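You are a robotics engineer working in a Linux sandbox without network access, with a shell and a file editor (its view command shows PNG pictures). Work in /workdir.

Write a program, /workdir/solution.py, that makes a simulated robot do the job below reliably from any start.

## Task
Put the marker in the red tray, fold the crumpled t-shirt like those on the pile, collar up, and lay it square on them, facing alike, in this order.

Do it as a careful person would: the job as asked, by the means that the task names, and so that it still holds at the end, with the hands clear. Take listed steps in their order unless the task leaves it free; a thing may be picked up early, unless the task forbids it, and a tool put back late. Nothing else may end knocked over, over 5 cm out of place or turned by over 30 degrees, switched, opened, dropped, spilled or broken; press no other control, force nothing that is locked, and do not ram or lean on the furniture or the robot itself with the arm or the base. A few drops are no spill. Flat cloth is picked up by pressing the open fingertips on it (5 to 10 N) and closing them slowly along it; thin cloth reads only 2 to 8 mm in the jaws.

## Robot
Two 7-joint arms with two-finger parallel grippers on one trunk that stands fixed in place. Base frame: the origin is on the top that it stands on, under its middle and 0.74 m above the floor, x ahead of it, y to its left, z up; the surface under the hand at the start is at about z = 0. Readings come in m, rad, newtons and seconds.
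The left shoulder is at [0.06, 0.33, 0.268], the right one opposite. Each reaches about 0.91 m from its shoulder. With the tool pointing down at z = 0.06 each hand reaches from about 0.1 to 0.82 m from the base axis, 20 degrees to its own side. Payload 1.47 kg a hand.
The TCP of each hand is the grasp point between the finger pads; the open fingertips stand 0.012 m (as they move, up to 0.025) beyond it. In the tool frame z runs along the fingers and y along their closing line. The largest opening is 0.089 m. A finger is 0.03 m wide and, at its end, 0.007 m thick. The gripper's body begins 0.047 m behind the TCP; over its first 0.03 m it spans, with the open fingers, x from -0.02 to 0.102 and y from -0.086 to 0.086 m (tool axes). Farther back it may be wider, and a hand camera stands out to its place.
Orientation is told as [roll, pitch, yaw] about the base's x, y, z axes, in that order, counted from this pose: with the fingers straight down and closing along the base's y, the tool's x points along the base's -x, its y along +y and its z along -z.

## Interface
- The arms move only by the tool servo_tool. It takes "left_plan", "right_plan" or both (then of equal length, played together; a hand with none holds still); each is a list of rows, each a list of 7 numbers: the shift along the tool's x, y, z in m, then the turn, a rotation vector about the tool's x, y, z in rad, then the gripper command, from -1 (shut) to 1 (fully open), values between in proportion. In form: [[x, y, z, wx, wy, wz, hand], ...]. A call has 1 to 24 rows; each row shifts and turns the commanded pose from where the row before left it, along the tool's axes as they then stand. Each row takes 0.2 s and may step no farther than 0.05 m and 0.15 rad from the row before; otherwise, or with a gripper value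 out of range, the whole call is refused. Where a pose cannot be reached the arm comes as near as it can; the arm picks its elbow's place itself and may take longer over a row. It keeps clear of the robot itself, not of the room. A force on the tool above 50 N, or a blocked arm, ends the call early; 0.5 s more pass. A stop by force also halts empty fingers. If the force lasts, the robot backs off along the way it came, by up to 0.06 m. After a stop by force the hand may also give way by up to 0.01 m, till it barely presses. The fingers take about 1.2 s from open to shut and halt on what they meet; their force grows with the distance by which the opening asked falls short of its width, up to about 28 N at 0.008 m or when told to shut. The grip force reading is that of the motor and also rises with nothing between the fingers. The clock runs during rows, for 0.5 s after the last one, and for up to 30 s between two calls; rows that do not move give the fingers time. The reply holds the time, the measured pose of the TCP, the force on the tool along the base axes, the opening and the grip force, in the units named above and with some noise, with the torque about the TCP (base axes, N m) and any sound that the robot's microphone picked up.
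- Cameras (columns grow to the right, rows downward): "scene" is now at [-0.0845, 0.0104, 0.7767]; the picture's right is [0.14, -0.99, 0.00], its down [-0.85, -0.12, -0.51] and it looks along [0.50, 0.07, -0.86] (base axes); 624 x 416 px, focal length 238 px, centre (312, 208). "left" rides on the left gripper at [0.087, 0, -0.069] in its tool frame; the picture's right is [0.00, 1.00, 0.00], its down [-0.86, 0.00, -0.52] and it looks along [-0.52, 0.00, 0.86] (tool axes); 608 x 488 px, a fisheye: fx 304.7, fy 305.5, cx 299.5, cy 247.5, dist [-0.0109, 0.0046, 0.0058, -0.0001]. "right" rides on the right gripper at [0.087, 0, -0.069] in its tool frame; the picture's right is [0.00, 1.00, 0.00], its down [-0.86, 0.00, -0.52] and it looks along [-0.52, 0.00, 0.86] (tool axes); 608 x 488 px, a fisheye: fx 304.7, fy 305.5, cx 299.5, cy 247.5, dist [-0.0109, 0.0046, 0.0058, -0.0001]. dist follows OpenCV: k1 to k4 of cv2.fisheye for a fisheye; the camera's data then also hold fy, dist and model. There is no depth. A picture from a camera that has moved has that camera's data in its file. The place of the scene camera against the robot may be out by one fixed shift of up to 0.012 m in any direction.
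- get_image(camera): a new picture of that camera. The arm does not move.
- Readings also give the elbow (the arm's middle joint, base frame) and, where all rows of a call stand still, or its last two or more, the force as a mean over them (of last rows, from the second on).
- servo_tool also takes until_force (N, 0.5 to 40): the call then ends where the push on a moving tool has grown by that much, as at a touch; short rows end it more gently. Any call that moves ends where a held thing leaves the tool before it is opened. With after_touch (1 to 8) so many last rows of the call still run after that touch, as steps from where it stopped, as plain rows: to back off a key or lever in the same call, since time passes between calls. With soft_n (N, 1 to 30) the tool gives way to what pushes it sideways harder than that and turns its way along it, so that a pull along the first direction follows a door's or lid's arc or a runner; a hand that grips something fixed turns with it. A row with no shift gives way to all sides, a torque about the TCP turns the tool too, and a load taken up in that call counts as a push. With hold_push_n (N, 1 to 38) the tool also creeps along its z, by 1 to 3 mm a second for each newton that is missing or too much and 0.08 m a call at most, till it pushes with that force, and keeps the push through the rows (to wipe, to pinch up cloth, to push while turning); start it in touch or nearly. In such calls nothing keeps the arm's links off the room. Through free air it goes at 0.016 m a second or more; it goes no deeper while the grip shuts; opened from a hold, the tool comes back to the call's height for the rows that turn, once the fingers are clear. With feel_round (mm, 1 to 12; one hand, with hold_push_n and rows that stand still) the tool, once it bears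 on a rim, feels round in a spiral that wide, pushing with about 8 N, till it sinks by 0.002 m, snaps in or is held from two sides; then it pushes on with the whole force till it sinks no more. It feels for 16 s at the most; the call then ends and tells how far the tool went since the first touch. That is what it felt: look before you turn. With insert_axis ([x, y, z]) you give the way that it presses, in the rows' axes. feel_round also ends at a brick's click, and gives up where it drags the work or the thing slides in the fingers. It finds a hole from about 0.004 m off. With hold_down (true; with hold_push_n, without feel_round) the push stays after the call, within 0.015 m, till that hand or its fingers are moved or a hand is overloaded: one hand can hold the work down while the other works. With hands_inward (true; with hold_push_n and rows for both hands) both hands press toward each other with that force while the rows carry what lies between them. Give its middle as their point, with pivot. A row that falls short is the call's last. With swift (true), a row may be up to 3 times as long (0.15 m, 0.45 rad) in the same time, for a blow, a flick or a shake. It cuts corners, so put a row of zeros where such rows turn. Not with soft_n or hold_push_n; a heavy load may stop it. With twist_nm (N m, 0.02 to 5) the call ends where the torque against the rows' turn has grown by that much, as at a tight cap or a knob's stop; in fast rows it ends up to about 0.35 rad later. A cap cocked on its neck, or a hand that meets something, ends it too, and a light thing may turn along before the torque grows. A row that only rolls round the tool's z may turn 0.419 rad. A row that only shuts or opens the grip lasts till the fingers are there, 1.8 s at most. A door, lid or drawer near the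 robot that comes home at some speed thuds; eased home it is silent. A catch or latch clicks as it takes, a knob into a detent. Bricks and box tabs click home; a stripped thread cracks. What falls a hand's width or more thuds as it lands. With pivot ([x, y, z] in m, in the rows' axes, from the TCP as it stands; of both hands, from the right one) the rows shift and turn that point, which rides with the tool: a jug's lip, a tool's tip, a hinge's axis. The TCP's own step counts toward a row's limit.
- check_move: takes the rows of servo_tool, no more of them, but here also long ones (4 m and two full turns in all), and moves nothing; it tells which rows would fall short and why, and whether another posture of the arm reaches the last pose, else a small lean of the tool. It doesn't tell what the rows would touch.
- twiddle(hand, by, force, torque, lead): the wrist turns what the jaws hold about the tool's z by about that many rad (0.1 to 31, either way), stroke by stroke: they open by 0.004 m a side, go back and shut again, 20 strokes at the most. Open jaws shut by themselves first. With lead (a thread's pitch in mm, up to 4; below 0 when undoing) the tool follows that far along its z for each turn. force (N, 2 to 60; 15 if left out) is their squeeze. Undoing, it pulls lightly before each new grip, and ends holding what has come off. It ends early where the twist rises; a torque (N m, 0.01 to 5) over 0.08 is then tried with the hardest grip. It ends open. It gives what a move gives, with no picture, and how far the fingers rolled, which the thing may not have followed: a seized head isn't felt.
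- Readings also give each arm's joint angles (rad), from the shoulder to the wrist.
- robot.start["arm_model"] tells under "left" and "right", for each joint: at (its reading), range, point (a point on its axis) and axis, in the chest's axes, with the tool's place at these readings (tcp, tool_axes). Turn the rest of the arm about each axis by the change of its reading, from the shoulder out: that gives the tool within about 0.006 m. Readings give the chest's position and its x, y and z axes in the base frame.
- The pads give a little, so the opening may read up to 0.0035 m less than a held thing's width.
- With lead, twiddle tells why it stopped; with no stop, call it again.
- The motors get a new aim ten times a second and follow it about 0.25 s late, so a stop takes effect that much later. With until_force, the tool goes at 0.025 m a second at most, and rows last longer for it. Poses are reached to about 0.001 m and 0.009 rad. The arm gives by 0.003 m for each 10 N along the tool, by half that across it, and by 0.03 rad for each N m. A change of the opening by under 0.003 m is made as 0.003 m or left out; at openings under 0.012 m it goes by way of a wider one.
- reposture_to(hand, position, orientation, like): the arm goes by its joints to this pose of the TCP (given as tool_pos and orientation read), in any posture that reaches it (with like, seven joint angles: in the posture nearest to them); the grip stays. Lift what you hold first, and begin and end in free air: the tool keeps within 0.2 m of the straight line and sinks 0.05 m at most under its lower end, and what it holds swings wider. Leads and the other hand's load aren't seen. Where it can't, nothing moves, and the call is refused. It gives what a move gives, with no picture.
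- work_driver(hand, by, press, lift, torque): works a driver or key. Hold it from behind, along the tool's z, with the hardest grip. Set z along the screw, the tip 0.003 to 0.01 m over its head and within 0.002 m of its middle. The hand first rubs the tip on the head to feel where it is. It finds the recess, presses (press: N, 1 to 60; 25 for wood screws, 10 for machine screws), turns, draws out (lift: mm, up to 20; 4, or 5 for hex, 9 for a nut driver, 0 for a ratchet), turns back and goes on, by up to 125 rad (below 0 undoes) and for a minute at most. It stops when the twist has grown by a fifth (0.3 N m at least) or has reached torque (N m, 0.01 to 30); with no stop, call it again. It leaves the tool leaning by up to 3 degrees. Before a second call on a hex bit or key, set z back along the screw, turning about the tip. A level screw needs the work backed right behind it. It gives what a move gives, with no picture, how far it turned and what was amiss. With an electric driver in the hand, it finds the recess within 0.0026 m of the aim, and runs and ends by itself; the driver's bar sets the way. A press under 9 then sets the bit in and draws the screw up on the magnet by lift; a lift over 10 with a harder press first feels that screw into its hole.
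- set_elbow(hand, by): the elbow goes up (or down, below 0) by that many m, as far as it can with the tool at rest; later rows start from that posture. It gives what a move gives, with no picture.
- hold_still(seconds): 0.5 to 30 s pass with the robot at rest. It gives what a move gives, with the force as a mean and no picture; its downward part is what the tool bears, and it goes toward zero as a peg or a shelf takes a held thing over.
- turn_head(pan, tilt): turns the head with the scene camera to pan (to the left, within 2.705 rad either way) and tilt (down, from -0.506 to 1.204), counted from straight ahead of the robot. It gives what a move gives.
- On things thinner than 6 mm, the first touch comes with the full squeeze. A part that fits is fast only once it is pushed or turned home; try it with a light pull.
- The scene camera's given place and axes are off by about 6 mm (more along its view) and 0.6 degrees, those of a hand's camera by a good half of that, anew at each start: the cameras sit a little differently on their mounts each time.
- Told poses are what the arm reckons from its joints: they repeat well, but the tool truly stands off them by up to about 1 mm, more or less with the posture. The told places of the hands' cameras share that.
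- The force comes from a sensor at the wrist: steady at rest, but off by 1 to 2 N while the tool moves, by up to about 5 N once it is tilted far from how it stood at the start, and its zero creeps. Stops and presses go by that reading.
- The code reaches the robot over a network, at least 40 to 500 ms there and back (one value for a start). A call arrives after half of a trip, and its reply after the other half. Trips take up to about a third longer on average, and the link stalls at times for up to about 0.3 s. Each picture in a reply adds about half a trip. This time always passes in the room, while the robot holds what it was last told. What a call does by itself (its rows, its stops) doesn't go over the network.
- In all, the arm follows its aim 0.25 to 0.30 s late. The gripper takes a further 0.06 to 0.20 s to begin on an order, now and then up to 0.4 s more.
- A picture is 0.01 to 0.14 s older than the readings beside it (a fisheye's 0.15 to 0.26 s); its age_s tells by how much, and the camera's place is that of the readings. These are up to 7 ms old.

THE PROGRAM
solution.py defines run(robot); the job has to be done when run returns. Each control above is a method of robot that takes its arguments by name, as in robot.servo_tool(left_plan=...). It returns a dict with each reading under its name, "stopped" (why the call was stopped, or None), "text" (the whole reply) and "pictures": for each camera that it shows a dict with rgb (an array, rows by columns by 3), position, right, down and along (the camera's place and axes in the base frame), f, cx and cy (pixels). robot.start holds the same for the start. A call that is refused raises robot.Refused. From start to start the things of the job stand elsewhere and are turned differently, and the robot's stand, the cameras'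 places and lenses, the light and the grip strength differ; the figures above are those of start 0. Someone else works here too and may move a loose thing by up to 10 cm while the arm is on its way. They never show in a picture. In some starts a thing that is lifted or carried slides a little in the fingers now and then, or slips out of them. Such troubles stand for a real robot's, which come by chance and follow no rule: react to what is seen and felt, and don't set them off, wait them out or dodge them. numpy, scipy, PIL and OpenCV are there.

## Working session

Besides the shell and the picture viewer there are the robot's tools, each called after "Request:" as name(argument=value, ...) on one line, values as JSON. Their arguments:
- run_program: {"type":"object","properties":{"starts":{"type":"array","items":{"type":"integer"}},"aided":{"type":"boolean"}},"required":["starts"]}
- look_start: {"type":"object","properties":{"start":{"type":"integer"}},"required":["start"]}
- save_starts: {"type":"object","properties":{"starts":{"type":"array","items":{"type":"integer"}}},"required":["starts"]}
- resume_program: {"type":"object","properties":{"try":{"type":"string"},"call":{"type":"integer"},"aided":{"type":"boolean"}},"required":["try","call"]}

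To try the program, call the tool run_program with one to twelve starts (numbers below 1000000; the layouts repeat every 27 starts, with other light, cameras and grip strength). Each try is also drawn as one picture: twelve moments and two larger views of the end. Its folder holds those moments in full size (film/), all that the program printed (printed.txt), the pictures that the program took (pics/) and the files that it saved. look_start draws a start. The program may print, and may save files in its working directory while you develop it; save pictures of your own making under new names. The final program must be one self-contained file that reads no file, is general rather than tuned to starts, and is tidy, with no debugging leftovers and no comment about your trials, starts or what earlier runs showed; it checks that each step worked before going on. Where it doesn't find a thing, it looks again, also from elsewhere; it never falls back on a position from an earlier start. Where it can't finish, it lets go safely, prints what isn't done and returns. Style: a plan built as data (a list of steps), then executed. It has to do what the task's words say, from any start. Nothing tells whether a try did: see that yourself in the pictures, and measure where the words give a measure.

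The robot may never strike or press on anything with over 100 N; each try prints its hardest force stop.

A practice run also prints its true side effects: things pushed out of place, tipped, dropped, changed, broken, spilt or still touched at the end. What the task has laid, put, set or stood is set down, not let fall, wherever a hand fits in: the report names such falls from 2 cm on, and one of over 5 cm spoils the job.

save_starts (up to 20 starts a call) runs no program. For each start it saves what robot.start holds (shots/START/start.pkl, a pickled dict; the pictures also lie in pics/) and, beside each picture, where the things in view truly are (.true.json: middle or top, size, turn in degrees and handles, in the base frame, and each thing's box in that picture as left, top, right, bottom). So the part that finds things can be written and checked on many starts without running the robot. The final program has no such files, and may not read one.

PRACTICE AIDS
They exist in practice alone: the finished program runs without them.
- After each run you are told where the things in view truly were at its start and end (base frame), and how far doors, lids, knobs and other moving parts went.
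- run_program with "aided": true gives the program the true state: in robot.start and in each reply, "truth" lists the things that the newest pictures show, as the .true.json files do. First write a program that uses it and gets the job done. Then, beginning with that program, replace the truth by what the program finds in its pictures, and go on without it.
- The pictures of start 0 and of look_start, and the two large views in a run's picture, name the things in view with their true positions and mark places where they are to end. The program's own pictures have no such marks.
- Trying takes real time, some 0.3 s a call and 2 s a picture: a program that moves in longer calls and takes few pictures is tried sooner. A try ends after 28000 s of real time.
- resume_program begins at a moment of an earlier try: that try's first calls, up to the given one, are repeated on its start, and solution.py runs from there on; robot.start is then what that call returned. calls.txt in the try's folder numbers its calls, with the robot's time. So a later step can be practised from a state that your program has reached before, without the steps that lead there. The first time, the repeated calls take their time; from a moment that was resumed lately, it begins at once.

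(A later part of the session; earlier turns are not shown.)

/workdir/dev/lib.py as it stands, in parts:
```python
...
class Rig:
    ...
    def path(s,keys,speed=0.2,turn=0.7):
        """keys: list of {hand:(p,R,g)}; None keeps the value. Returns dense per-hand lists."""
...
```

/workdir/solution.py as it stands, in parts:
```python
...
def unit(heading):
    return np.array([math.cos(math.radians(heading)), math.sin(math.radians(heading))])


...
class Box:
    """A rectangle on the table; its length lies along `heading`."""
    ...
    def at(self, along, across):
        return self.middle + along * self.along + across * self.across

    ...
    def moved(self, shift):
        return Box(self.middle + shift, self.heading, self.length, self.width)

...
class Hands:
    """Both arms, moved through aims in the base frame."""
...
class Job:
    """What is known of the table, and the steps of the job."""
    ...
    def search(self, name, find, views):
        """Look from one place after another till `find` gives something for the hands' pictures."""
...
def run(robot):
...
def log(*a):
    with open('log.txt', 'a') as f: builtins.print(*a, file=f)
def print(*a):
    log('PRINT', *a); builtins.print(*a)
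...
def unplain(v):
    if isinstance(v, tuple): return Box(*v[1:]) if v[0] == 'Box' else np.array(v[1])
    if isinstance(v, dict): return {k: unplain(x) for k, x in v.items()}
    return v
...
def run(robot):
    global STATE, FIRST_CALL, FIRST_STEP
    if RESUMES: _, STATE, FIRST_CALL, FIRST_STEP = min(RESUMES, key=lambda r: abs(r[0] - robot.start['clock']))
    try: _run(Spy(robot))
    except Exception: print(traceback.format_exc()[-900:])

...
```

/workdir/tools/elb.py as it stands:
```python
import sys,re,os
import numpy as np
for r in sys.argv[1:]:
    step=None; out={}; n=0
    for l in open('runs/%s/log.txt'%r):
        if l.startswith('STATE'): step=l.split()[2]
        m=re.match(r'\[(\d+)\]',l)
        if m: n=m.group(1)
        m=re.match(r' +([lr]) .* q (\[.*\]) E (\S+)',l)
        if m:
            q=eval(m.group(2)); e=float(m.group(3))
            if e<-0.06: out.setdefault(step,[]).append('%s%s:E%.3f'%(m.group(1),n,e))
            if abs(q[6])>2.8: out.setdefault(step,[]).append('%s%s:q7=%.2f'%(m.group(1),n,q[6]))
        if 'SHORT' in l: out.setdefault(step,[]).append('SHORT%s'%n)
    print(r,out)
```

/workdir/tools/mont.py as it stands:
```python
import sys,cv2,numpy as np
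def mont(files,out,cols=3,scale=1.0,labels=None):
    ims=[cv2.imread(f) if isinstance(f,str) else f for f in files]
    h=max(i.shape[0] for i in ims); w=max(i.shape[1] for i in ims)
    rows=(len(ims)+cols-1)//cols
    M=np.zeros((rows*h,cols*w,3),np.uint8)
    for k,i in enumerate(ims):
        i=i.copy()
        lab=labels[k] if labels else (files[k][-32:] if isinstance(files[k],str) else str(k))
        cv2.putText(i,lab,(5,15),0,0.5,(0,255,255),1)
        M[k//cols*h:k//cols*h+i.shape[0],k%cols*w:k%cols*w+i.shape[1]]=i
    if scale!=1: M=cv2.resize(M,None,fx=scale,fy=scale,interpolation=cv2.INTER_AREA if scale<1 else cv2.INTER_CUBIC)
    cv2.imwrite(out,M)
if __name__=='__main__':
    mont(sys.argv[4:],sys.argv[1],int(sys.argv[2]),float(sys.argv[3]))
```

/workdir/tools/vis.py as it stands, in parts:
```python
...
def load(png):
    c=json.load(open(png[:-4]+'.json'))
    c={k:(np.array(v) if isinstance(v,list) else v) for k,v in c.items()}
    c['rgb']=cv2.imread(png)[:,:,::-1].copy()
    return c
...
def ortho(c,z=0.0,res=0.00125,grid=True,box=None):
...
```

```bash
cd /workdir; tail -c +29001 src/d_job.py
```

```text
 of the folded shirt")
        self.from_print = Box(marks[0].local(self.packet.middle), self.packet.heading - marks[0].heading)
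        dbg("print", marks[0].middle, marks[0].heading, marks[0].width, self.from_print.middle)

    def take_packet(self):
        """Pinch both sides of the folded shirt near its collar, round both halves, so that nothing can unfold.
        The hands lean, so that the outer finger of each stays on the table."""
        hands, packet = self.hands, self.packet
        seen = self.silhouette(0.012)
        by_length = 1.5 * packet.length - BOTH_HALVES
        station = np.clip(packet.local(self.hem.middle)[0], by_length - 0.012, by_length + 0.012) + self.from_hem
        dbg("station", packet.local(self.hem.middle)[0], by_length)
        borders = {}
        for hand, side in SIDES.items():
            found = seen.border(packet, station + np.array([-0.012, 0.0, 0.012]), side)
            borders[hand] = np.nanmax(found) if np.isfinite(found).any() else packet.width / 2
        narrower = np.clip((sum(borders.values()) - self.hem.width) / 2 - 0.005, 0.0, 0.02)
        dbg("edges", station, borders, narrower)

        def jaws(hand, inset, z, opening, lean):
            place = packet.at(station, SIDES[hand] * (borders[hand] - inset))
            return At(place, z, packet.heading + SIDE_YAWS[hand], opening, -SIDES[hand] * lean * packet.across)

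        lacking = HANDS
        for deeper, above in ((narrower, 0.12), (narrower + 0.012, 0.05)):
            hands.move({hand: At(grip=0.05) for hand in lacking})
            hands.move(*[{hand: jaws(hand, 0.017 + deeper / 2, z, 0.05 + deeper, 14) for hand in lacking}
                         for z in (above, 0.035)])
            heights = {hand: hands.touch(hand, -0.006, 4.0) for hand in lacking}
            hands.move({hand: jaws(hand, 0.027 + deeper, heights[hand] - 0.001, 0.018, 23) for hand in lacking},
                       speed=0.011)
            hands.move({hand: At(grip=0.0) for hand in lacking})
            lacking = [hand for hand in lacking if hands.opening(hand) < FOUR_PLIES]
            if not lacking:
                break
        self.check_hold("left", "right")
        self.hold = packet.local(self.note_span(packet.heading + 180))

    def sides(self, place, z, heading, splay, pitch=0.0):
        """Aims for the hands that hold the folded shirt's sides. The fingers lean toward each other by `splay`,
        and toward the collar by `pitch`."""
        frame, aims = Box(place, heading + self.skew), {}
        for hand, side in SIDES.items():
            spot = frame.at(0, side * self.span / 2)
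            lean = needed_lean(hand, np.array([*spot, z]), -side * splay * frame.across - pitch * frame.along)
            aims[hand] = At(spot, z, heading + SIDE_YAWS[hand], lean=lean)
        return aims

    def release_sides(self, frame, floor):
        """Set the held sides down at a frame, on something `floor` high, and take the hands away."""
        hands, heading = self.hands, frame.heading
        hands.move(self.sides(frame.at(0.02, 0), floor + 0.06, heading, 20, 5),
                   self.sides(frame.middle, floor + 0.015, heading, 23), speed=0.10)
        hands.move({hand: At(grip=0.05) for hand in HANDS})
        self.span += 0.04
        hands.move(self.sides(frame.middle, floor + 0.025, heading, 20),
                   self.sides(frame.middle, floor + 0.10, heading, 15),
                   self.sides(frame.at(0.04, 0), 0.22, heading, 10), OVERVIEW)

    def lift_packet(self):
        """Lift the folded shirt till it hangs clear. If its lower half stays behind, lay it back for a deeper grip."""
        hands, packet = self.hands, self.packet
        held, hang = Box(packet.at(*self.hold), packet.heading), packet.length / 2 - self.hold[0]
        halfway = self.sides(held.at(0.08, 0), 0.22, held.heading + 3, 18, 20)
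        hands.move(self.sides(held.at(0.01, 0), 0.08, held.heading, 20, 10), halfway,
                   self.sides(held.at(0.20, 0), hang + 0.08, held.heading + 15, 15, 20), speed=0.17)
        self.check_hold("left", "right")
        beneath = Box(held.at(0.04, -0.03), held.heading, 0.06, 0.14)
        if View(hands.picture("scene")).blue[beneath.covers(GRID)].mean() > 0.5:
            hands.move(halfway, speed=0.15)
            self.release_sides(held, 0.0)
            self.from_hem += 0.02
            raise Trouble("its lower half stayed on the table")

    def lay_packet(self):
        """Let the fold hang on to the pile's far end, and lay the shirt down from there."""
        hands, heading = self.hands, self.pile.heading
        goal, hang = Box(self.pile.at(*self.hold), heading), self.packet.length / 2 - self.hold[0]
        hands.move(self.sides(goal.at(hang - 0.06, -0.17), hang + 0.08, heading - 30, 15, 10),
                   self.sides(goal.at(hang + 0.025, 0), hang + 0.065, heading, 15, 10), speed=0.15)
        dbg_picture(self, "scene")
        self.check_hold("left", "right")
        hands.move(self.sides(goal.at(hang + 0.025, 0), hang + 0.03, heading, 15, 10),
                   self.sides(goal.at(hang / 2, 0), PILE_HEIGHT + hang / 2 + 0.01, heading, 15, 15), speed=0.10)
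        self.release_sides(goal, PILE_HEIGHT)

    def look_at_pile(self, height=PILE_HEIGHT):
        """Find the pile again from above, and give the picture."""
        hands = self.hands

        def look():
            picture = hands.picture("left")
            pile = find_pile(picture, self.edge + 0.15, height, self.packet if height == PILE_HEIGHT else None)
            return (pile, picture) if pile else None

        x, y = max(self.pile.middle[0], 0.30), min(self.pile.middle[1], 0.62)
        self.pile, picture = self.search("the pile", look, [
            {"left": At((x + dx, y + dy), z, 180, WIDE_OPEN, (4, 0))}
            for dx, dy, z in ((0.02, 0.0, 0.42), (-0.02, -0.04, 0.48), (0.06, 0.02, 0.48))])
        dbg("pile", self.pile.middle, self.pile.heading, self.pile.length, self.pile.width)
        return picture

    def slide_pile(self, goal, height):
        """The left hand slides the pile to `goal`. A slanting way gets a leg straight ahead or back,
        which is made at its left end, clear of the arm's foot."""
        for _ in range(4):
            pile = self.pile
            x, y = goal.middle - pile.middle
            if math.hypot(x, y) < 0.025:
                return
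            slant = math.copysign(0.5 * abs(y), x)
            if abs(x) > abs(slant) + 0.02 and abs(y) > 0.5 * abs(x):
                x, y = (x - slant, 0.0) if y < 0 else (slant, y)
            padded = Box(pile.at(-COLLAR_ROOM / 2, 0), pile.heading, pile.length + COLLAR_ROOM, pile.width)
            self.push("left", padded, Box(padded.middle + (x, y), goal.heading), 0.02)
            self.pile = pile.moved((x, y))
            self.look_at_pile(height)
        raise Trouble("the pile does not slide as it should")

    def fetch_pile(self):
        """Draw the pile up beside the folded shirt, where both hands reach over it; it goes back afterwards."""
        self.look_at_pile()
        self.pile_home = self.pile_home or self.pile
        beside = max(self.packet.y_range()[1] + self.pile.width / 2 + 0.012, 0.36)
        self.slide_pile(Box((np.interp(self.edge, (0.47, 0.62), (0.385, 0.40)), beside), 0.0), PILE_HEIGHT)

    def check_stack(self):
        """The print tells how the shirt lies on the pile, and the outline whether anything sticks out."""
        bare = self.pile
        picture = self.look_at_pile(PILE_HEIGHT + PACKET_HEIGHT)
        stack, self.pile = self.pile, bare
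        marks = [mark for mark in find_prints(View(picture, PILE_HEIGHT + PACKET_HEIGHT + 0.008))
                 if bare.covers(mark.middle)]
        if not marks:
            raise Trouble("the print does not show on top of the pile")
        laid = Box(marks[0].at(*self.from_print.middle), marks[0].heading + self.from_print.heading)
        dbg("laid", bare.local(laid.middle), laid.heading - bare.heading, "stack", bare.local(stack.middle), stack.length - bare.length, stack.width - bare.width)
        if np.abs(bare.local(laid.middle)).max() > 0.025 or abs(laid.heading - bare.heading) > 6:
            raise Trouble("the shirt does not lie square on the pile")
        if max(stack.length - bare.length, stack.width - bare.width) > 0.04:
            raise Trouble("the shirt sticks out beyond the pile")

    def return_pile(self):
        if self.pile_home is not None:
            self.slide_pile(self.pile_home, PILE_HEIGHT + PACKET_HEIGHT)
            self.pile_home = None


# ---------------------------------------------------------------- the plan

Step = namedtuple("Step", "aim action retry_from")
PLAN = [
    Step("bring the arms into posture", Job.get_ready, Job.get_ready),
    Step("find the pile and the tray", Job.survey, Job.get_ready),
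    Step("pick up the marker", Job.pick_marker, Job.pick_marker),
    Step("put the marker in the tray", Job.put_marker, Job.check_marker),
    Step("see that the marker is in the tray", Job.check_marker, Job.pick_marker),
    Step("slide the tray aside", Job.clear_tray, Job.clear_tray),
    Step("take hold of the crumpled shirt", Job.take_heap, Job.take_heap),
    Step("shake the shirt out", Job.shake_out, None),
    Step("take hold of its hem", Job.take_hem, None),
    Step("spread it face down", Job.spread, None),
    Step("fold in the near side", Job.fold_near_side, None),
    Step("look at the far side", Job.look_at_far_side, None),
    Step("bring the far side on to the table", Job.haul_in, None),
    Step("fold in the far side", Job.fold_far_side, None),
    Step("lift the shoulders", Job.lift_shoulders, None),
    Step("fold the shirt in half", Job.fold_in_half, None),
    Step("measure the folded shirt", Job.measure_packet, None),
    Step("draw the pile within reach", Job.fetch_pile, Job.fetch_pile),
    Step("take hold of the folded shirt", Job.take_packet, None),
    Step("lift it", Job.lift_packet, Job.take_packet),
    Step("lay it on the pile", Job.lay_packet, None),
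    Step("see that it lies square", Job.check_stack, None),
]
TIDY_UP = [
    Step("have the tray in its place, with the marker in it", Job.return_tray, Job.return_tray),
    Step("have the pile in its place", Job.return_pile, Job.return_pile),
]
RETRIES = 5


def attempt(action, job):
    """Carry out one action; gives what went wrong, if anything."""
    try:
        action(job)
    except (Trouble, job.hands.robot.Refused) as trouble:
        return str(trouble)
    return None


def carry_out(steps, job):
    """Work through a list of steps, going back where one fails and may be retried; gives the steps left undone."""
    actions = [step.action for step in steps]
    index, retries = 0, RETRIES
    dbg_start = dbg_restore(job, steps); index = dbg_start
    while index < len(steps):
        step = steps[index]
        dbg_state(job, step.action.__name__)
        trouble = attempt(step.action, job)
        if trouble is None:
            index += 1
            continue
        print(f"Could not {step.aim}: {trouble}.")
        attempt(Job.stand_clear, job)
        if step.retry_from is None or not retries:
            break
        index, retries = actions.index(step.retry_from), retries - 1
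    return steps[index:]


def run(robot):
    job = Job(robot)
    undone = carry_out(PLAN, job)
    for step in TIDY_UP:
        undone += carry_out([step], job)
    if undone:
        print("Not done: " + "; ".join(step.aim for step in undone) + ".")
    else:
        print("Done: the marker is in the tray, and the shirt lies folded on the pile.")
```

```bash
cd /workdir; cat tools/build.py; cat tools/rep.sh; cat tools/vis.py | head -60; ls; ls runs | tail -12; ls runs/040_start280/pics | tail -40
```

```text
# usage: build.py [final | try call[:statecall] [step] ...] [extra.py]  -> solution.py
import sys,re,glob
src=''.join(open(f).read() for f in sorted(glob.glob('src/*.py')))
a=sys.argv[1:]; extra=[x for x in a if x.endswith('.py')]; a=[x for x in a if not x.endswith('.py')]
if a==['final']:
    out=re.sub(r'(?m)^ *dbg.*\n','',src); out=re.sub(r'\n{4,}','\n\n\n',out)
else:
    tail='\nSTATE=None\nFIRST_CALL=0\nFIRST_STEP="get_ready"\nRESUMES=[]\n'
    while a:
        run,call=a[:2]; a=a[2:]; call,_,sc=call.partition(':'); sc=sc or call
        L=open('runs/%s/log.txt'%run).readlines()
        _,n,name,st=[l for l in L if l.startswith('STATE %s '%sc)][-1].split(' ',3)
        if a and not a[0][0].isdigit(): name=a.pop(0)
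        t=re.search(r' t=([0-9.]+)',[l for l in L if l.startswith('[%s] '%call)][0]).group(1)
        tail+='STATE=%s\nFIRST_CALL=%s\nFIRST_STEP="%s"\nRESUMES.append((%s,STATE,FIRST_CALL,FIRST_STEP))\n'%(st.strip(),call,name,t)
    out=src+open('dev/hook.py').read()+tail+''.join(open(e).read() for e in extra)
open('solution.py','w').write(out)
compile(out,'s','exec')
#!/bin/bash
for R in "$@"; do echo "== $R"; grep -E "PRINT (pack|laid|Could|missed|hem \[|strip|far side|Not|Done)" runs/$R/log.txt | sed -E "s/np.float64//g; s/([0-9]\.[0-9]{4})[0-9]+/\1/g; s/\{.*//" | cut -c7-170
awk '/^STATE/{s=$3} /^ +[lr] /{match($0,/ w [0-9.]+/); w=substr($0,RSTART+3,RLENGTH-3); if(w<0.013 && w!=last[$1]){ if(s!=ps){printf "\n%s:",s; ps=s}; printf " %s%.1f",$1,w*1000}; last[$1]=w} END{print ""}' runs/$R/log.txt | tr '\n' ';'; echo; python3 tools/elb.py $R; done
python3 tools/fin.py "$@"
import json,cv2,numpy as np,sys,os
sys.path.insert(0,os.path.dirname(__file__))
from mont import mont
def load(png):
    c=json.load(open(png[:-4]+'.json'))
    c={k:(np.array(v) if isinstance(v,list) else v) for k,v in c.items()}
    c['rgb']=cv2.imread(png)[:,:,::-1].copy()
    return c
def project(c,P):
    d=np.asarray(P,float)-c['position']
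    x,y,z=d@c['right'],d@c['down'],d@c['along']
    if c.get('model')=='fisheye':
        r=np.hypot(x,y)+1e-12; t=np.arctan2(r,z); k=c['dist']
        td=t*(1+k[0]*t**2+k[1]*t**4+k[2]*t**6+k[3]*t**8)
        return np.stack([c['cx']+c['f']*td*x/r,c['cy']+c['fy']*td*y/r],-1)
    z=np.maximum(z,1e-6)
    return np.stack([c['cx']+c['f']*x/z,c['cy']+c['f']*y/z],-1)
X0,X1,Y0,Y1=-0.1,0.7,-0.45,0.85
def ortho(c,z=0.0,res=0.00125,grid=True,box=None):
    x0,x1,y0,y1=box or (X0,X1,Y0,Y1)
    xs=np.arange(x1,x0,-res); ys=np.arange(y1,y0,-res)
    P=np.stack(list(np.meshgrid(xs,ys,indexing='ij'))+[np.full((len(xs),len(ys)),z)],-1)
    uv=project(c,P).astype(np.float32)
    im=cv2.remap(c['rgb'][:,:,::-1],uv[...,0],uv[...,1],cv2.INTER_CUBIC)
    im=np.ascontiguousarray(im)
    if grid:
        o=im.copy()
        for x in np.arange(np.ceil(x0*10)/10,x1,0.1):
            r=int(round((x1-x)/res)); cv2.line(o,(0,r),(im.shape[1],r),(0,255,0),1); cv2.putText(im,'%.1f'%x,(2,r-2),0,0.4,(0,255,255),1);cv2.putText(o,'%.1f'%x,(2,r-2),0,0.4,(0,255,255),1)
        for y in np.arange(np.ceil(y0*10)/10,y1,0.1):
            r=int(round((y1-y)/res)); cv2.line(o,(r,0),(r,im.shape[0]),(0,255,0),1); cv2.putText(im,'%.1f'%y,(r+2,im.shape[0]-4),0,0.4,(0,255,255),1);cv2.putText(o,'%.1f'%y,(r+2,im.shape[0]-4),0,0.4,(0,255,255),1)
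        im=cv2.addWeighted(im,0.75,o,0.25,0)
    return im
if __name__=='__main__':
    out,cols,z=sys.argv[1],int(sys.argv[2]),float(sys.argv[3])
    fs=sys.argv[4:]
    mont([ortho(load(f),z,res=0.00125*(1 if len(fs)<3 else 1.4 if cols<3 else 2.1)) for f in fs],out,cols,1,labels=[f[-32:] for f in fs])
dev
pics
runs
shots
solution.py
src
start0
tools
v
031_start250
032_start224
033_start224
034_start224
035_start224
036_start224
037_start224
038_start224
039_start271
039_start275
040_start280
040_start283
053_scene.json
053_scene.png
058_left.json
058_left.png
059_scene.json
059_scene.png
069_scene.json
069_scene.png
074_right.json
074_right.png
076_right.json
076_right.png
081_left.json
081_left.png
082_right.json
082_right.png
093_left.json
093_left.png
094_right.json
094_right.png
105_left.json
105_left.png
106_right.json
106_right.png
114_scene.json
114_scene.png
115_left.json
115_left.png
116_right.json
116_right.png
120_right.json
120_right.png
123_left.json
123_left.png
124_right.json
124_right.png
128_right.json
128_right.png
136_right.json
136_right.png
```

```bash
cd /workdir; cat dev/hook.py; cat tools/fin.py; grep -n "^STATE" runs/040_start280/log.txt | cut -c1-60; grep "^STATE" runs/040_start280/log.txt | sed -n 16p | cut -c1-1500; ls runs/040_start280 | head -50
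```

```text
# ======== development hooks
import time, json, pickle, base64, traceback, builtins
np.set_printoptions(precision=4, suppress=True, linewidth=200)
def log(*a):
    with open('log.txt', 'a') as f: builtins.print(*a, file=f)
def print(*a):
    log('PRINT', *a); builtins.print(*a)
class Spy:
    def __init__(s, robot):
        s.r = robot; s.start = robot.start; s.Refused = robot.Refused; s.n = FIRST_CALL; s.t0 = time.time()
    def __getattr__(s, name):
        f = getattr(s.r, name)
        def call(**kw):
            r = f(**kw); s.n += 1
            if name == 'get_image':
                c = r['pictures'][kw['camera']]; tag = 'c%03d_%s' % (s.n, kw['camera'])
                cv2.imwrite(tag + '.png', c['rgb'][:, :, ::-1])
                json.dump({k: (v.tolist() if hasattr(v, 'tolist') else v) for k, v in c.items() if k != 'rgb'}, open(tag + '.json', 'w'))
                log('[%d] pic' % s.n, tag, c.get('age_s'))
                for t in r.get('truth', []) or []:
                    if isinstance(t, dict) and 'own_corners' in t: log('      TRUTH', {k: v for k, v in t.items() if k in ('own_corners', 'corners', 'neck', 'top_z')})
            elif 'left_tool_pos' in r:
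                log('[%d] %s rows=%s t=%.1f real=%.0f %s' % (s.n, name, len(kw.get('left_plan') or kw.get('right_plan') or []), r['clock'], time.time() - s.t0, (r['stopped'] or '')[:150]))
                for h in HANDS:
                    if h + '_plan' in kw or kw.get('hand') == h:
                        log('     ', h[0], r[h + '_tool_pos'], np.round(np.degrees(r[h + '_orientation'])).tolist(), 'F', r[h + '_contact_force'], 'w', r[h + '_gripper_width'], 'q', np.round(r[h + '_joint angles'], 2).tolist(), 'E', r[h + '_elbow'][0] if h + '_elbow' in r else '')
            return r
        return call
_note = Hands.note
def note(self, reply):
    before = dict(self.state); out = _note(self, reply)
    for h in HANDS:
        if before[h] is not self.state[h] and not reply['stopped']: log('   SHORT', h, before[h], self.state[h], reply['text'][:300].replace('\n', ' | '))
    return out
Hands.note = note
def plain(v):
    if isinstance(v, Box): return ('Box', v.middle.tolist(), float(v.heading), float(v.length), float(v.width))
    if isinstance(v, np.ndarray): return ('np', v.tolist()) if v.size < 100 else None
    if isinstance(v, dict): return {k: plain(x) for k, x in v.items()}
    if isinstance(v, (np.floating, np.integer, np.bool_)): return float(v)
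    return v if isinstance(v, (int, float, str, type(None))) else None
def unplain(v):
    if isinstance(v, tuple): return Box(*v[1:]) if v[0] == 'Box' else np.array(v[1])
    if isinstance(v, dict): return {k: unplain(x) for k, x in v.items()}
    return v
def dbg(*a): log('PRINT', *a)
def dbg_picture(job, camera): job.hands.picture(camera)
def dbg_state(job, name):
    log('STATE', job.hands.robot.n, name, repr((plain({k: v for k, v in vars(job).items() if k != 'hands'}), plain(job.hands.state))))
def dbg_restore(job, steps):
    if steps is not PLAN: return 0
    if STATE:
        vars(job).update(unplain(STATE[0])); job.hands.state = unplain(STATE[1])
    return ([s.action.__name__ for s in PLAN] + [FIRST_STEP]).index(FIRST_STEP)
_run = run
def run(robot):
    global STATE, FIRST_CALL, FIRST_STEP
    if RESUMES: _, STATE, FIRST_CALL, FIRST_STEP = min(RESUMES, key=lambda r: abs(r[0] - robot.start['clock']))
    try: _run(Spy(robot))
    except Exception: print(traceback.format_exc()[-900:])
# final views of runs: fin.py run...
import sys,glob,re; sys.path.insert(0,'tools')
from vis import *
def br(i): return np.clip(255*(i/255.)**0.7,0,255).astype(np.uint8)
ims=[];lab=[]
for r in sys.argv[1:]:
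    R='runs/'+r; t=open(R+'/log.txt').read()
    def after(step,cam,k=0):
        n=re.findall(r'STATE (\d+) '+step,t)
        fs=sorted(x for x in glob.glob(R+'/c*_%s.png'%cam) if n and int(re.search(r'c(\d+)_',x).group(1))>int(n[0]))
        return fs[k] if fs else None
    for step,cam,z,box,k in (('lift_shoulders','right',0.006,[0.06,0.54,-0.2,0.4],0),('measure_packet','right',0.018,[0.12,0.6,-0.18,0.3],0),('check_stack','left',0.06,None,0)):
        f=after(step,cam,k)
        if f and box is None:
            p=load(f); c=re.findall(r'PRINT pile \[ *([\d.]+) +([\d.]+)',t[:t.index(f[-14:-4].lstrip('/'))])[-1]; c=[float(v) for v in c]; box=[c[0]-0.24,c[0]+0.24,c[1]-0.22,c[1]+0.22]
        im=br(ortho(load(f),z,res=0.0011,box=box)) if f else np.zeros((436,400,3),np.uint8)
        ims.append(im[:436])
    ims[-3:]=[np.hstack([cv2.copyMakeBorder(i,0,436-i.shape[0],0,4,cv2.BORDER_CONSTANT) for i in ims[-3:]])]; lab.append(r)
w=max(i.shape[1] for i in ims); ims=[cv2.copyMakeBorder(i,0,0,0,w-i.shape[1],cv2.BORDER_CONSTANT) for i in ims]
mont(ims,'v/m1.png',1,1,labels=lab)
1:STATE 0 get_ready ({'edge': None, 'tray': None, 'pile': No
6:STATE 2 survey ({'edge': None, 'tray': None, 'pile': None,
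9:STATE 4 pick_marker ({'edge': 0.4715036552052572, 'tray': 
26:STATE 13 put_marker ({'edge': 0.4715036552052572, 'tray':
36:STATE 18 check_marker ({'edge': 0.4715036552052572, 'tray
40:STATE 20 clear_tray ({'edge': 0.4715036552052572, 'tray':
62:STATE 31 take_heap ({'edge': 0.4715036552052572, 'tray': 
79:STATE 38 shake_out ({'edge': 0.4715036552052572, 'tray': 
95:STATE 45 take_hem ({'edge': 0.4715036552052572, 'tray': (
105:STATE 50 spread ({'edge': 0.4715036552052572, 'tray': ('
127:STATE 58 fold_near_side ({'edge': 0.4715036552052572, 't
145:STATE 64 look_at_far_side ({'edge': 0.4715036552052572, 
149:STATE 66 haul_in ({'edge': 0.4715036552052572, 'tray': (
179:STATE 76 fold_far_side ({'edge': 0.4715036552052572, 'tr
201:STATE 83 lift_shoulders ({'edge': 0.4715036552052572, 't
218:STATE 90 fold_in_half ({'edge': 0.4715036552052572, 'tra
236:STATE 98 measure_packet ({'edge': 0.4715036552052572, 't
246:STATE 102 return_tray ({'edge': 0.4715036552052572, 'tra
265:STATE 111 return_pile ({'edge': 0.4715036552052572, 'tra
STATE 90 fold_in_half ({'edge': 0.4715036552052572, 'tray': ('Box', [0.31322772855971026, -0.2697227658716493], 174.2894058227539, 0.20776377502784638, 0.11184218018897268), 'pile': ('Box', [0.1849617929809521, 0.5900820803510104], 0.5906572937965393, 0.3403891695061314, 0.2777790537132454), 'tray_home': ('Box', [0.313904801853301, -0.22997106117373023], 174.4006576538086, 0.20743685493949066, 0.11181686870546406), 'pile_home': None, 'shirt': ('Box', [0.2478465605648701, -0.14928454921654294], 86.70153851589437, 0.0, 0.0), 'folds': {'left': 0.136, 'right': 0.12461383572567783}, 'far_parts': {'left': ('Box', [0.17995921195070433, -0.14537201830436833], 86.70153851589437, 0.0, 0.0), 'right': ('Box', [0.10548291229623663, -0.14107974838116674], 86.70153851589437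, 0.0, 0.0)}, 'span': 0.21872617679044626, 'skew': 0.10847258007902383, 'hem': None, 'packet': None, 'from_print': None, 'hold': None, 'from_hem': 0.03}, {'left': ('np', [0.4258280933988565, -0.13709271312126298, 0.39, 181.41484663506034, 4.932784389871872, -6.298225000985308, 0.0]), 'right': ('np', [0.20717921701165798, -0.14290728687873705, 0.39, 181.41484663506034, -12.983948478074435, -16.50506231186991, 0.0])})
c003_left.json
c003_left.png
c004_right.json
c004_right.png
c006_left.json
c006_left.png
c008_left.json
c008_left.png
c009_left.json
c009_left.png
c015_right.json
c015_right.png
c020_left.json
c020_left.png
c022_left.json
c022_left.png
c024_right.json
c024_right.png
c031_right.json
c031_right.png
c033_right.json
c033_right.png
c034_left.json
c034_left.png
c040_scene.json
c040_scene.png
c042_scene.json
c042_scene.png
c046_left.json
c046_left.png
c047_scene.json
c047_scene.png
c055_scene.json
c055_scene.png
c059_right.json
c059_right.png
c061_right.json
c061_right.png
c065_left.json
c065_left.png
c066_right.json
c066_right.png
c075_left.json
c075_left.png
c076_right.json
c076_right.png
c084_left.json
c084_left.png
c085_right.json
c085_right.png
```

```bash
cd /workdir; python3 tools/build.py && cat > tools/replay.py <<'EOF'
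# replay.py step run... : run the vision part of a step on saved pictures; draws what it finds
import sys,glob,re,os; sys.path.insert(0,'tools'); sys.path.insert(0,'.')
from vis import *
import solution as S
step=sys.argv[1]; ims=[]; labs=[]
class Stop(Exception): pass
for r in sys.argv[2:]:
    R='runs/'+r; L=[l for l in open(R+'/log.txt') if l.startswith('STATE') and l.split(' ')[2]==step]
    if not L: continue
    _,n,_,st=L[0].split(' ',3); st=eval(st.replace('nan','float("nan")'))
    fs=sorted(x for x in glob.glob(R+'/c*_*.png') if int(re.search(r'/c(\d+)_',x).group(1))>int(n))
    job=S.Job.__new__(S.Job); vars(job).update(from_hem=0.03); vars(job).update(S.unplain(st[0]))
    if job.hem is not None and not job.hem.width: job.hem.width=0.25
    h=S.Hands.__new__(S.Hands); h.state=S.unplain(st[1]); job.hands=h; used=[]; marks=[]
    def picture(cam):
        f=[x for x in fs if x.endswith(cam+'.png')][0]; fs.remove(f); used.append(f); return load(f)
    def move(*w,**k):
        for x in w:
            for a in x.values():
                if a.place is not None: marks.append(np.array(a.place))
        raise Stop
    h.picture=picture; h.move=move
    out=[]
    S.dbg=lambda *a: out.append(a)
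    try: getattr(job,step)()
    except Stop: pass
    except S.Trouble as e: out.append(('TROUBLE',e))
    print('==',r)
    for a in out: print('  ',re.sub(r'(\.\d{4})\d+',r'\1',' '.join(str(x) for x in a).replace('np.float64','').replace('array',''))[:400])
    box={'lift_shoulders':[0.06,0.54,-0.22,0.26],'fold_in_half':[0.08,0.56,-0.08,0.40],'measure_packet':[0.12,0.6,-0.18,0.3],'take_packet':[0.12,0.6,-0.18,0.3]}[step]; res=0.0011
    im=ortho(load([u for u in used if u.endswith('right.png')][0]),0.01,res=res,box=box,grid=False); im=np.clip(255*(im/255.)**0.7,0,255).astype(np.uint8)
    px=lambda p:(int(round((box[3]-p[1])/res)),int(round((box[1]-p[0])/res)))
    for p in marks: cv2.circle(im,px(p),3,(0,0,255),-1)
    def draw(b,L,W): cv2.polylines(im,[np.array([px(b.at(a*L/2,c*W/2)) for a,c in ((1,1),(1,-1),(-1,-1),(-1,1))])],True,(0,255,0),1)
    for a in out:
        if a[0]=='hem': draw(S.Box(a[1],a[2]).moved(-0.05*S.unit(a[2])),0.1,a[3])
        if a[0]=='packet': draw(S.Box(a[1],a[2]),a[3],a[4])
    ims.append(im); labs.append(r)
mont(ims,'v/m1.png',3,1,labels=labs)
EOF
python3 tools/replay.py lift_shoulders 038_start224 039_start271 039_start275 040_start280 040_start283 031_start250
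```

```text
== 038_start224
   strip [ 0.2583 -0.1657] 82.2888 0.2645 {'left': ([ 0.3647, -0.1176]), 'right': ([ 0.1664, -0.0917])}
== 039_start271
   strip [ 0.2611 -0.1544] 84.2523 0.2313 {'left': ([ 0.3598, -0.102 ]), 'right': ([ 0.1807, -0.0941])}
== 039_start275
   strip [ 0.242  -0.1595] 84.6099 0.2428 {'left': ([ 0.3469, -0.1122]), 'right': ([ 0.1513, -0.0887])}
== 040_start280
   strip [ 0.2469 -0.1492] 84.9046 0.2621 {'left': ([ 0.3519, -0.0983]), 'right': ([ 0.1497, -0.0793])}
== 040_start283
   strip [ 0.2598 -0.129 ] 83.2455 0.2599 {'left': ([ 0.3621, -0.0817]), 'right': ([ 0.1614, -0.0419])}
== 031_start250
   strip [ 0.2787 -0.1235] 85.5130 0.2687 {'left': ([ 0.3781, -0.0721]), 'right': ([ 0.1784, -0.0474])}
```

View /workdir/v/m1.png

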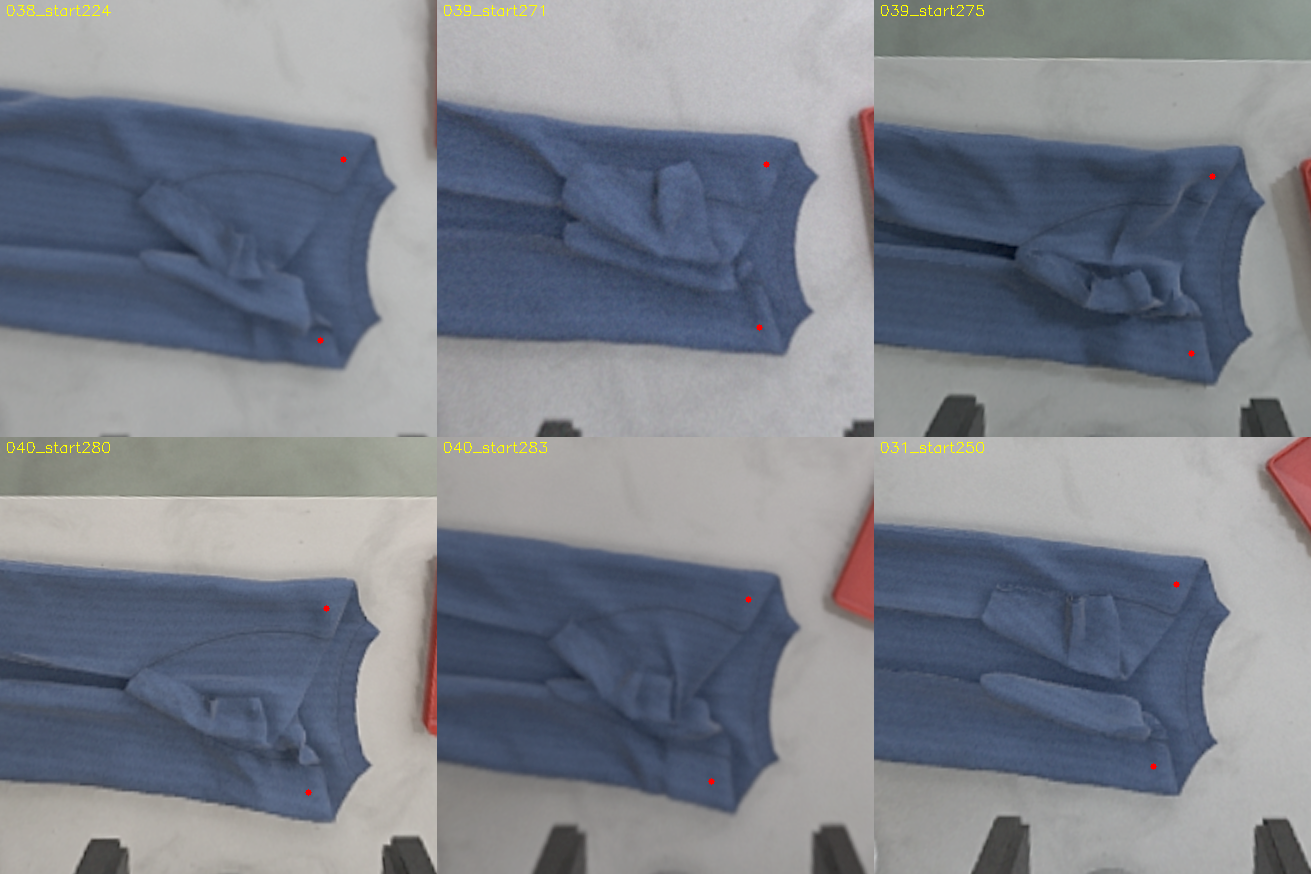

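```bash
cd /workdir; python3 tools/replay.py fold_in_half 038_start224 039_start271 039_start275 040_start280 040_start283 031_start250; cp v/m1.png v/m2.png;  python3 tools/replay.py measure_packet 038_start224 039_start271 039_start275 040_start280 040_start283 031_start250 | grep -v ends; grep -h "PRINT hem \[" runs/03[189]*/log.txt runs/040*/log.txt | cut -c1-100
```

```text
== 038_start224
   hem [0.3463 0.2087] 95.3645 0.2694 98.3640
== 039_start271
   hem [0.336  0.2169] 97.0325 0.2509 97.0814
== 039_start275
   hem [0.3163 0.2101] 90.9739 0.2373 92.6117
== 040_start280
   hem [0.3086 0.1997] 91.3307 0.2101 95.9319
== 040_start283
   hem [0.3493 0.196 ] 95.2273 0.2455 105.8042
== 031_start250
   hem [0.3381 0.2118] 96.8006 0.2339 90.9348
== 038_start224
   packet [0.3432 0.0939] -87.8218 0.3486 0.2940
   print [0.3521 0.0308] -89.0592 0.1696 [-0.0632 -0.0079]
== 039_start271
   packet [0.3538 0.0731] -80.0809 0.3368 0.2582
   print [0.3586 0.015 ] -84.6462 0.1803 [-0.0583  0.0006]
== 039_start275
   packet [0.3281 0.099 ] -86.3125 0.352 0.2613
   print [0.3327 0.0515] -87.3313 0.1718 [-0.0477 -0.0024]
== 040_start280
   packet [0.3469 0.07  ] -86.2217 0.3145 0.2777
   print [0.3358 0.0315] -89.6647 0.1688 [-0.0384  0.0113]
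== 040_start283
   packet [0.3745 0.0835] -79.6494 0.3516 0.2678
   print [0.3817 0.0212] -81.2245 0.1694 [-0.0627  0.0024]
== 031_start250
   packet [0.354  0.0927] -79.4977 0.3572 0.2687
   print [0.3658 0.0317] -83.8366 0.1634 [-0.0619 -0.0051]
PRINT hem [0.3361 0.198 ] 92.70005022595191 0.9491525423728814
PRINT hem [0.3447 0.2118] 96.45054540850435 0.6976744186046512
PRINT hem [0.3454 0.2086] 96.46727985582915 1.0
PRINT hem [0.3374 0.2167] 96.89793448002717 1.0
PRINT hem [0.3154 0.2113] 94.98219164542729 0.7674418604651163
PRINT hem [0.338  0.1991] 90.91582060138099 0.8305084745762712
PRINT hem [0.3534 0.1978] 98.69245162213687 0.9186046511627907
```

View /workdir/v/m2.png

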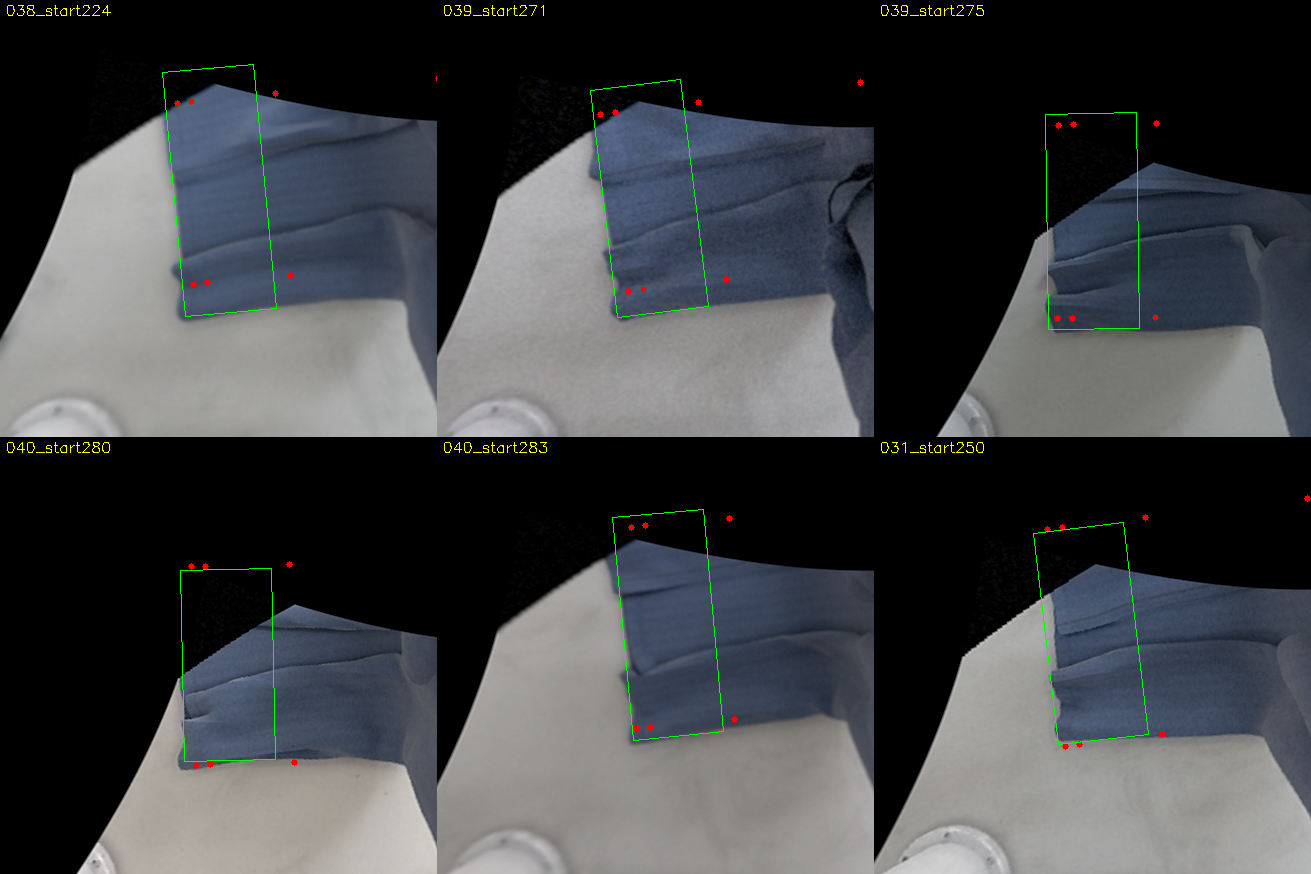

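View /workdir/v/m1.png

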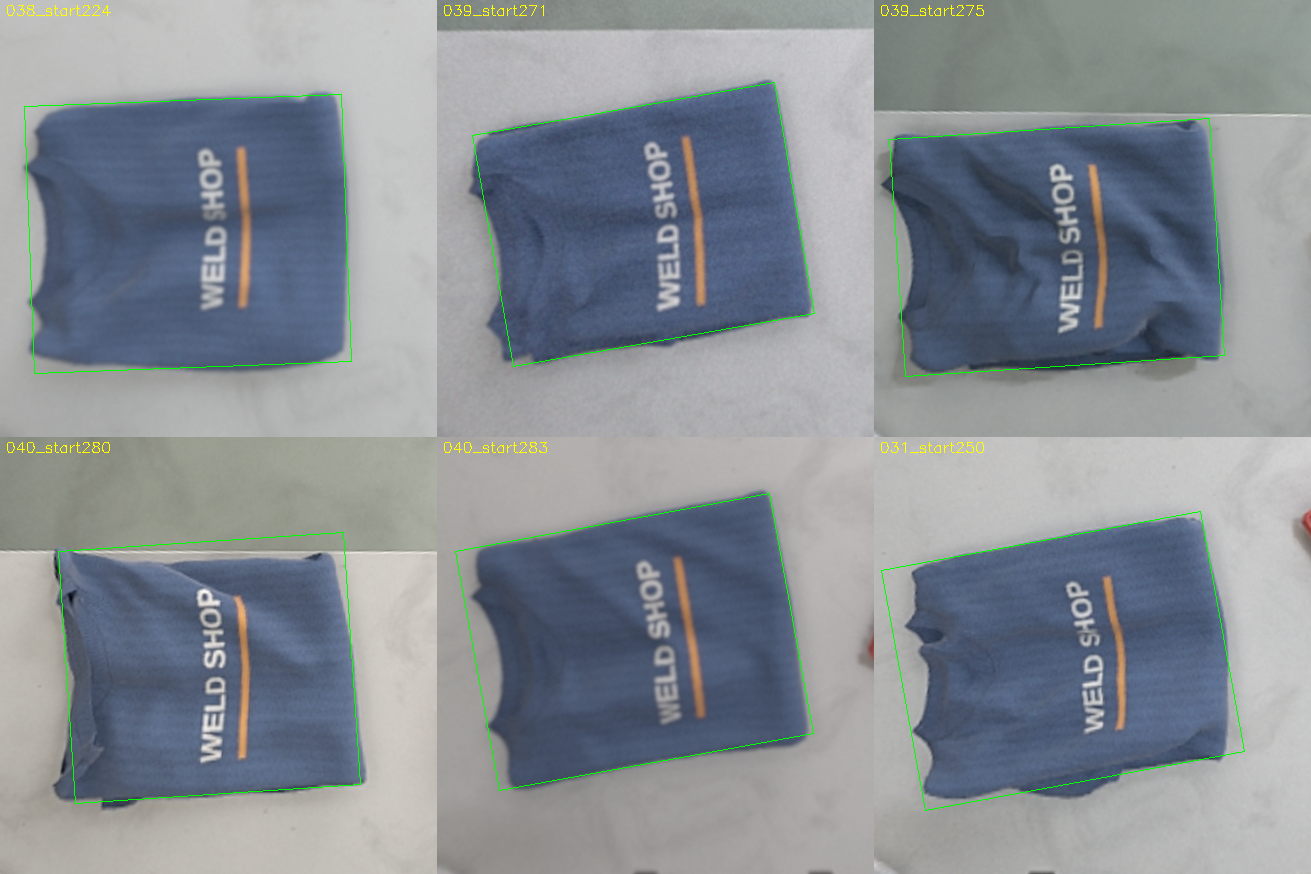

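Request:
run_program(starts=[301,298])

```text
start 301: the program ran to its end; ended at 233 s after 106 calls; force stops 0; side effects: none; picture: runs/041_start301/film.png
truly, at the start (base frame, m): marker middle [0.407, 0.454, 0.01], turned 76.0 degrees; red tray top [0.245, -0.21, 0.004], turned 81.0 degrees; blue work t-shirt middle [0.252, 0.154, 0.02], its own corners (two of the hem, then the upper outer ends) [[0.328, -0.099, 0.01], [0.267, 0.095, 0.001], [0.233, 0.195, 0.02], [0.262, -0.111, 0.006]], the middle of its top edge [0.224, 0.108, 0.002], 25% lying open; folded blue t-shirt middle [0.177, 0.589, 0.029], turned 91.0 degrees; folded blue t-shirt middle [0.171, 0.583, 0.01], turned 89.0 degrees; red tray middle [0.245, -0.21, 0.013], turned 81.0 degrees
truly, at the end (base frame, m): marker middle [0.256, -0.208, 0.014], turned 171.0 degrees; red tray top [0.249, -0.208, 0.004], turned 81.0 degrees; blue work t-shirt middle [0.315, 0.08, 0.018], its own corners (two of the hem, then the upper outer ends) [[0.262, 0.222, 0.007], [0.41, 0.213, 0.01], [0.359, 0.111, 0.019], [0.256, 0.123, 0.053]], the middle of its top edge [0.34, 0.181, 0.036], 22% lying open; red tray middle [0.249, -0.208, 0.013], turned 81.0 degrees
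Could not fold the shirt in half: a move was stopped: stopped in row 2 (left hand): the arm was blocked (arm near the other arm); the commanded pose is now the measured one.
Not done: fold the shirt in half; measure the folded shirt; draw the pile within reach; take hold of the folded shirt; lift it; lay it on the pile; see that it lies square.

start 298: the program ran to its end; ended at 266 s after 131 calls; force stops 0; side effects: none; picture: runs/041_start298/film.png
truly, at the start (base frame, m): marker middle [0.523, 0.511, 0.01], turned 96.0 degrees; red tray top [0.331, -0.269, 0.004], turned 100.0 degrees; blue work t-shirt middle [0.352, 0.154, 0.02], its own corners (two of the hem, then the upper outer ends) [[0.428, -0.099, 0.01], [0.367, 0.095, 0.001], [0.333, 0.195, 0.02], [0.362, -0.111, 0.006]], the middle of its top edge [0.324, 0.108, 0.002], 25% lying open; folded blue t-shirt middle [0.277, 0.589, 0.029], turned 91.0 degrees; folded blue t-shirt middle [0.271, 0.583, 0.01], turned 89.0 degrees; red tray middle [0.331, -0.269, 0.013], turned 100.0 degrees
truly, at the end (base frame, m): marker middle [0.328, -0.281, 0.014], turned -171.0 degrees; red tray top [0.331, -0.283, 0.004], turned 100.0 degrees; blue work t-shirt middle [0.307, 0.597, 0.054], its own corners (two of the hem, then the upper outer ends) [[0.177, 0.524, 0.045], [0.173, 0.621, 0.046], [0.266, 0.679, 0.065], [0.266, 0.541, 0.069]], the middle of its top edge [0.169, 0.591, 0.065], 26% lying open; red tray middle [0.331, -0.283, 0.013], turned 100.0 degrees; folded blue t-shirt middle [0.277, 0.596, 0.029], turned 92.0 degrees; folded blue t-shirt middle [0.271, 0.591, 0.01], turned 90.0 degrees
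Done: the marker is in the tray, and the shirt lies folded on the pile.
```

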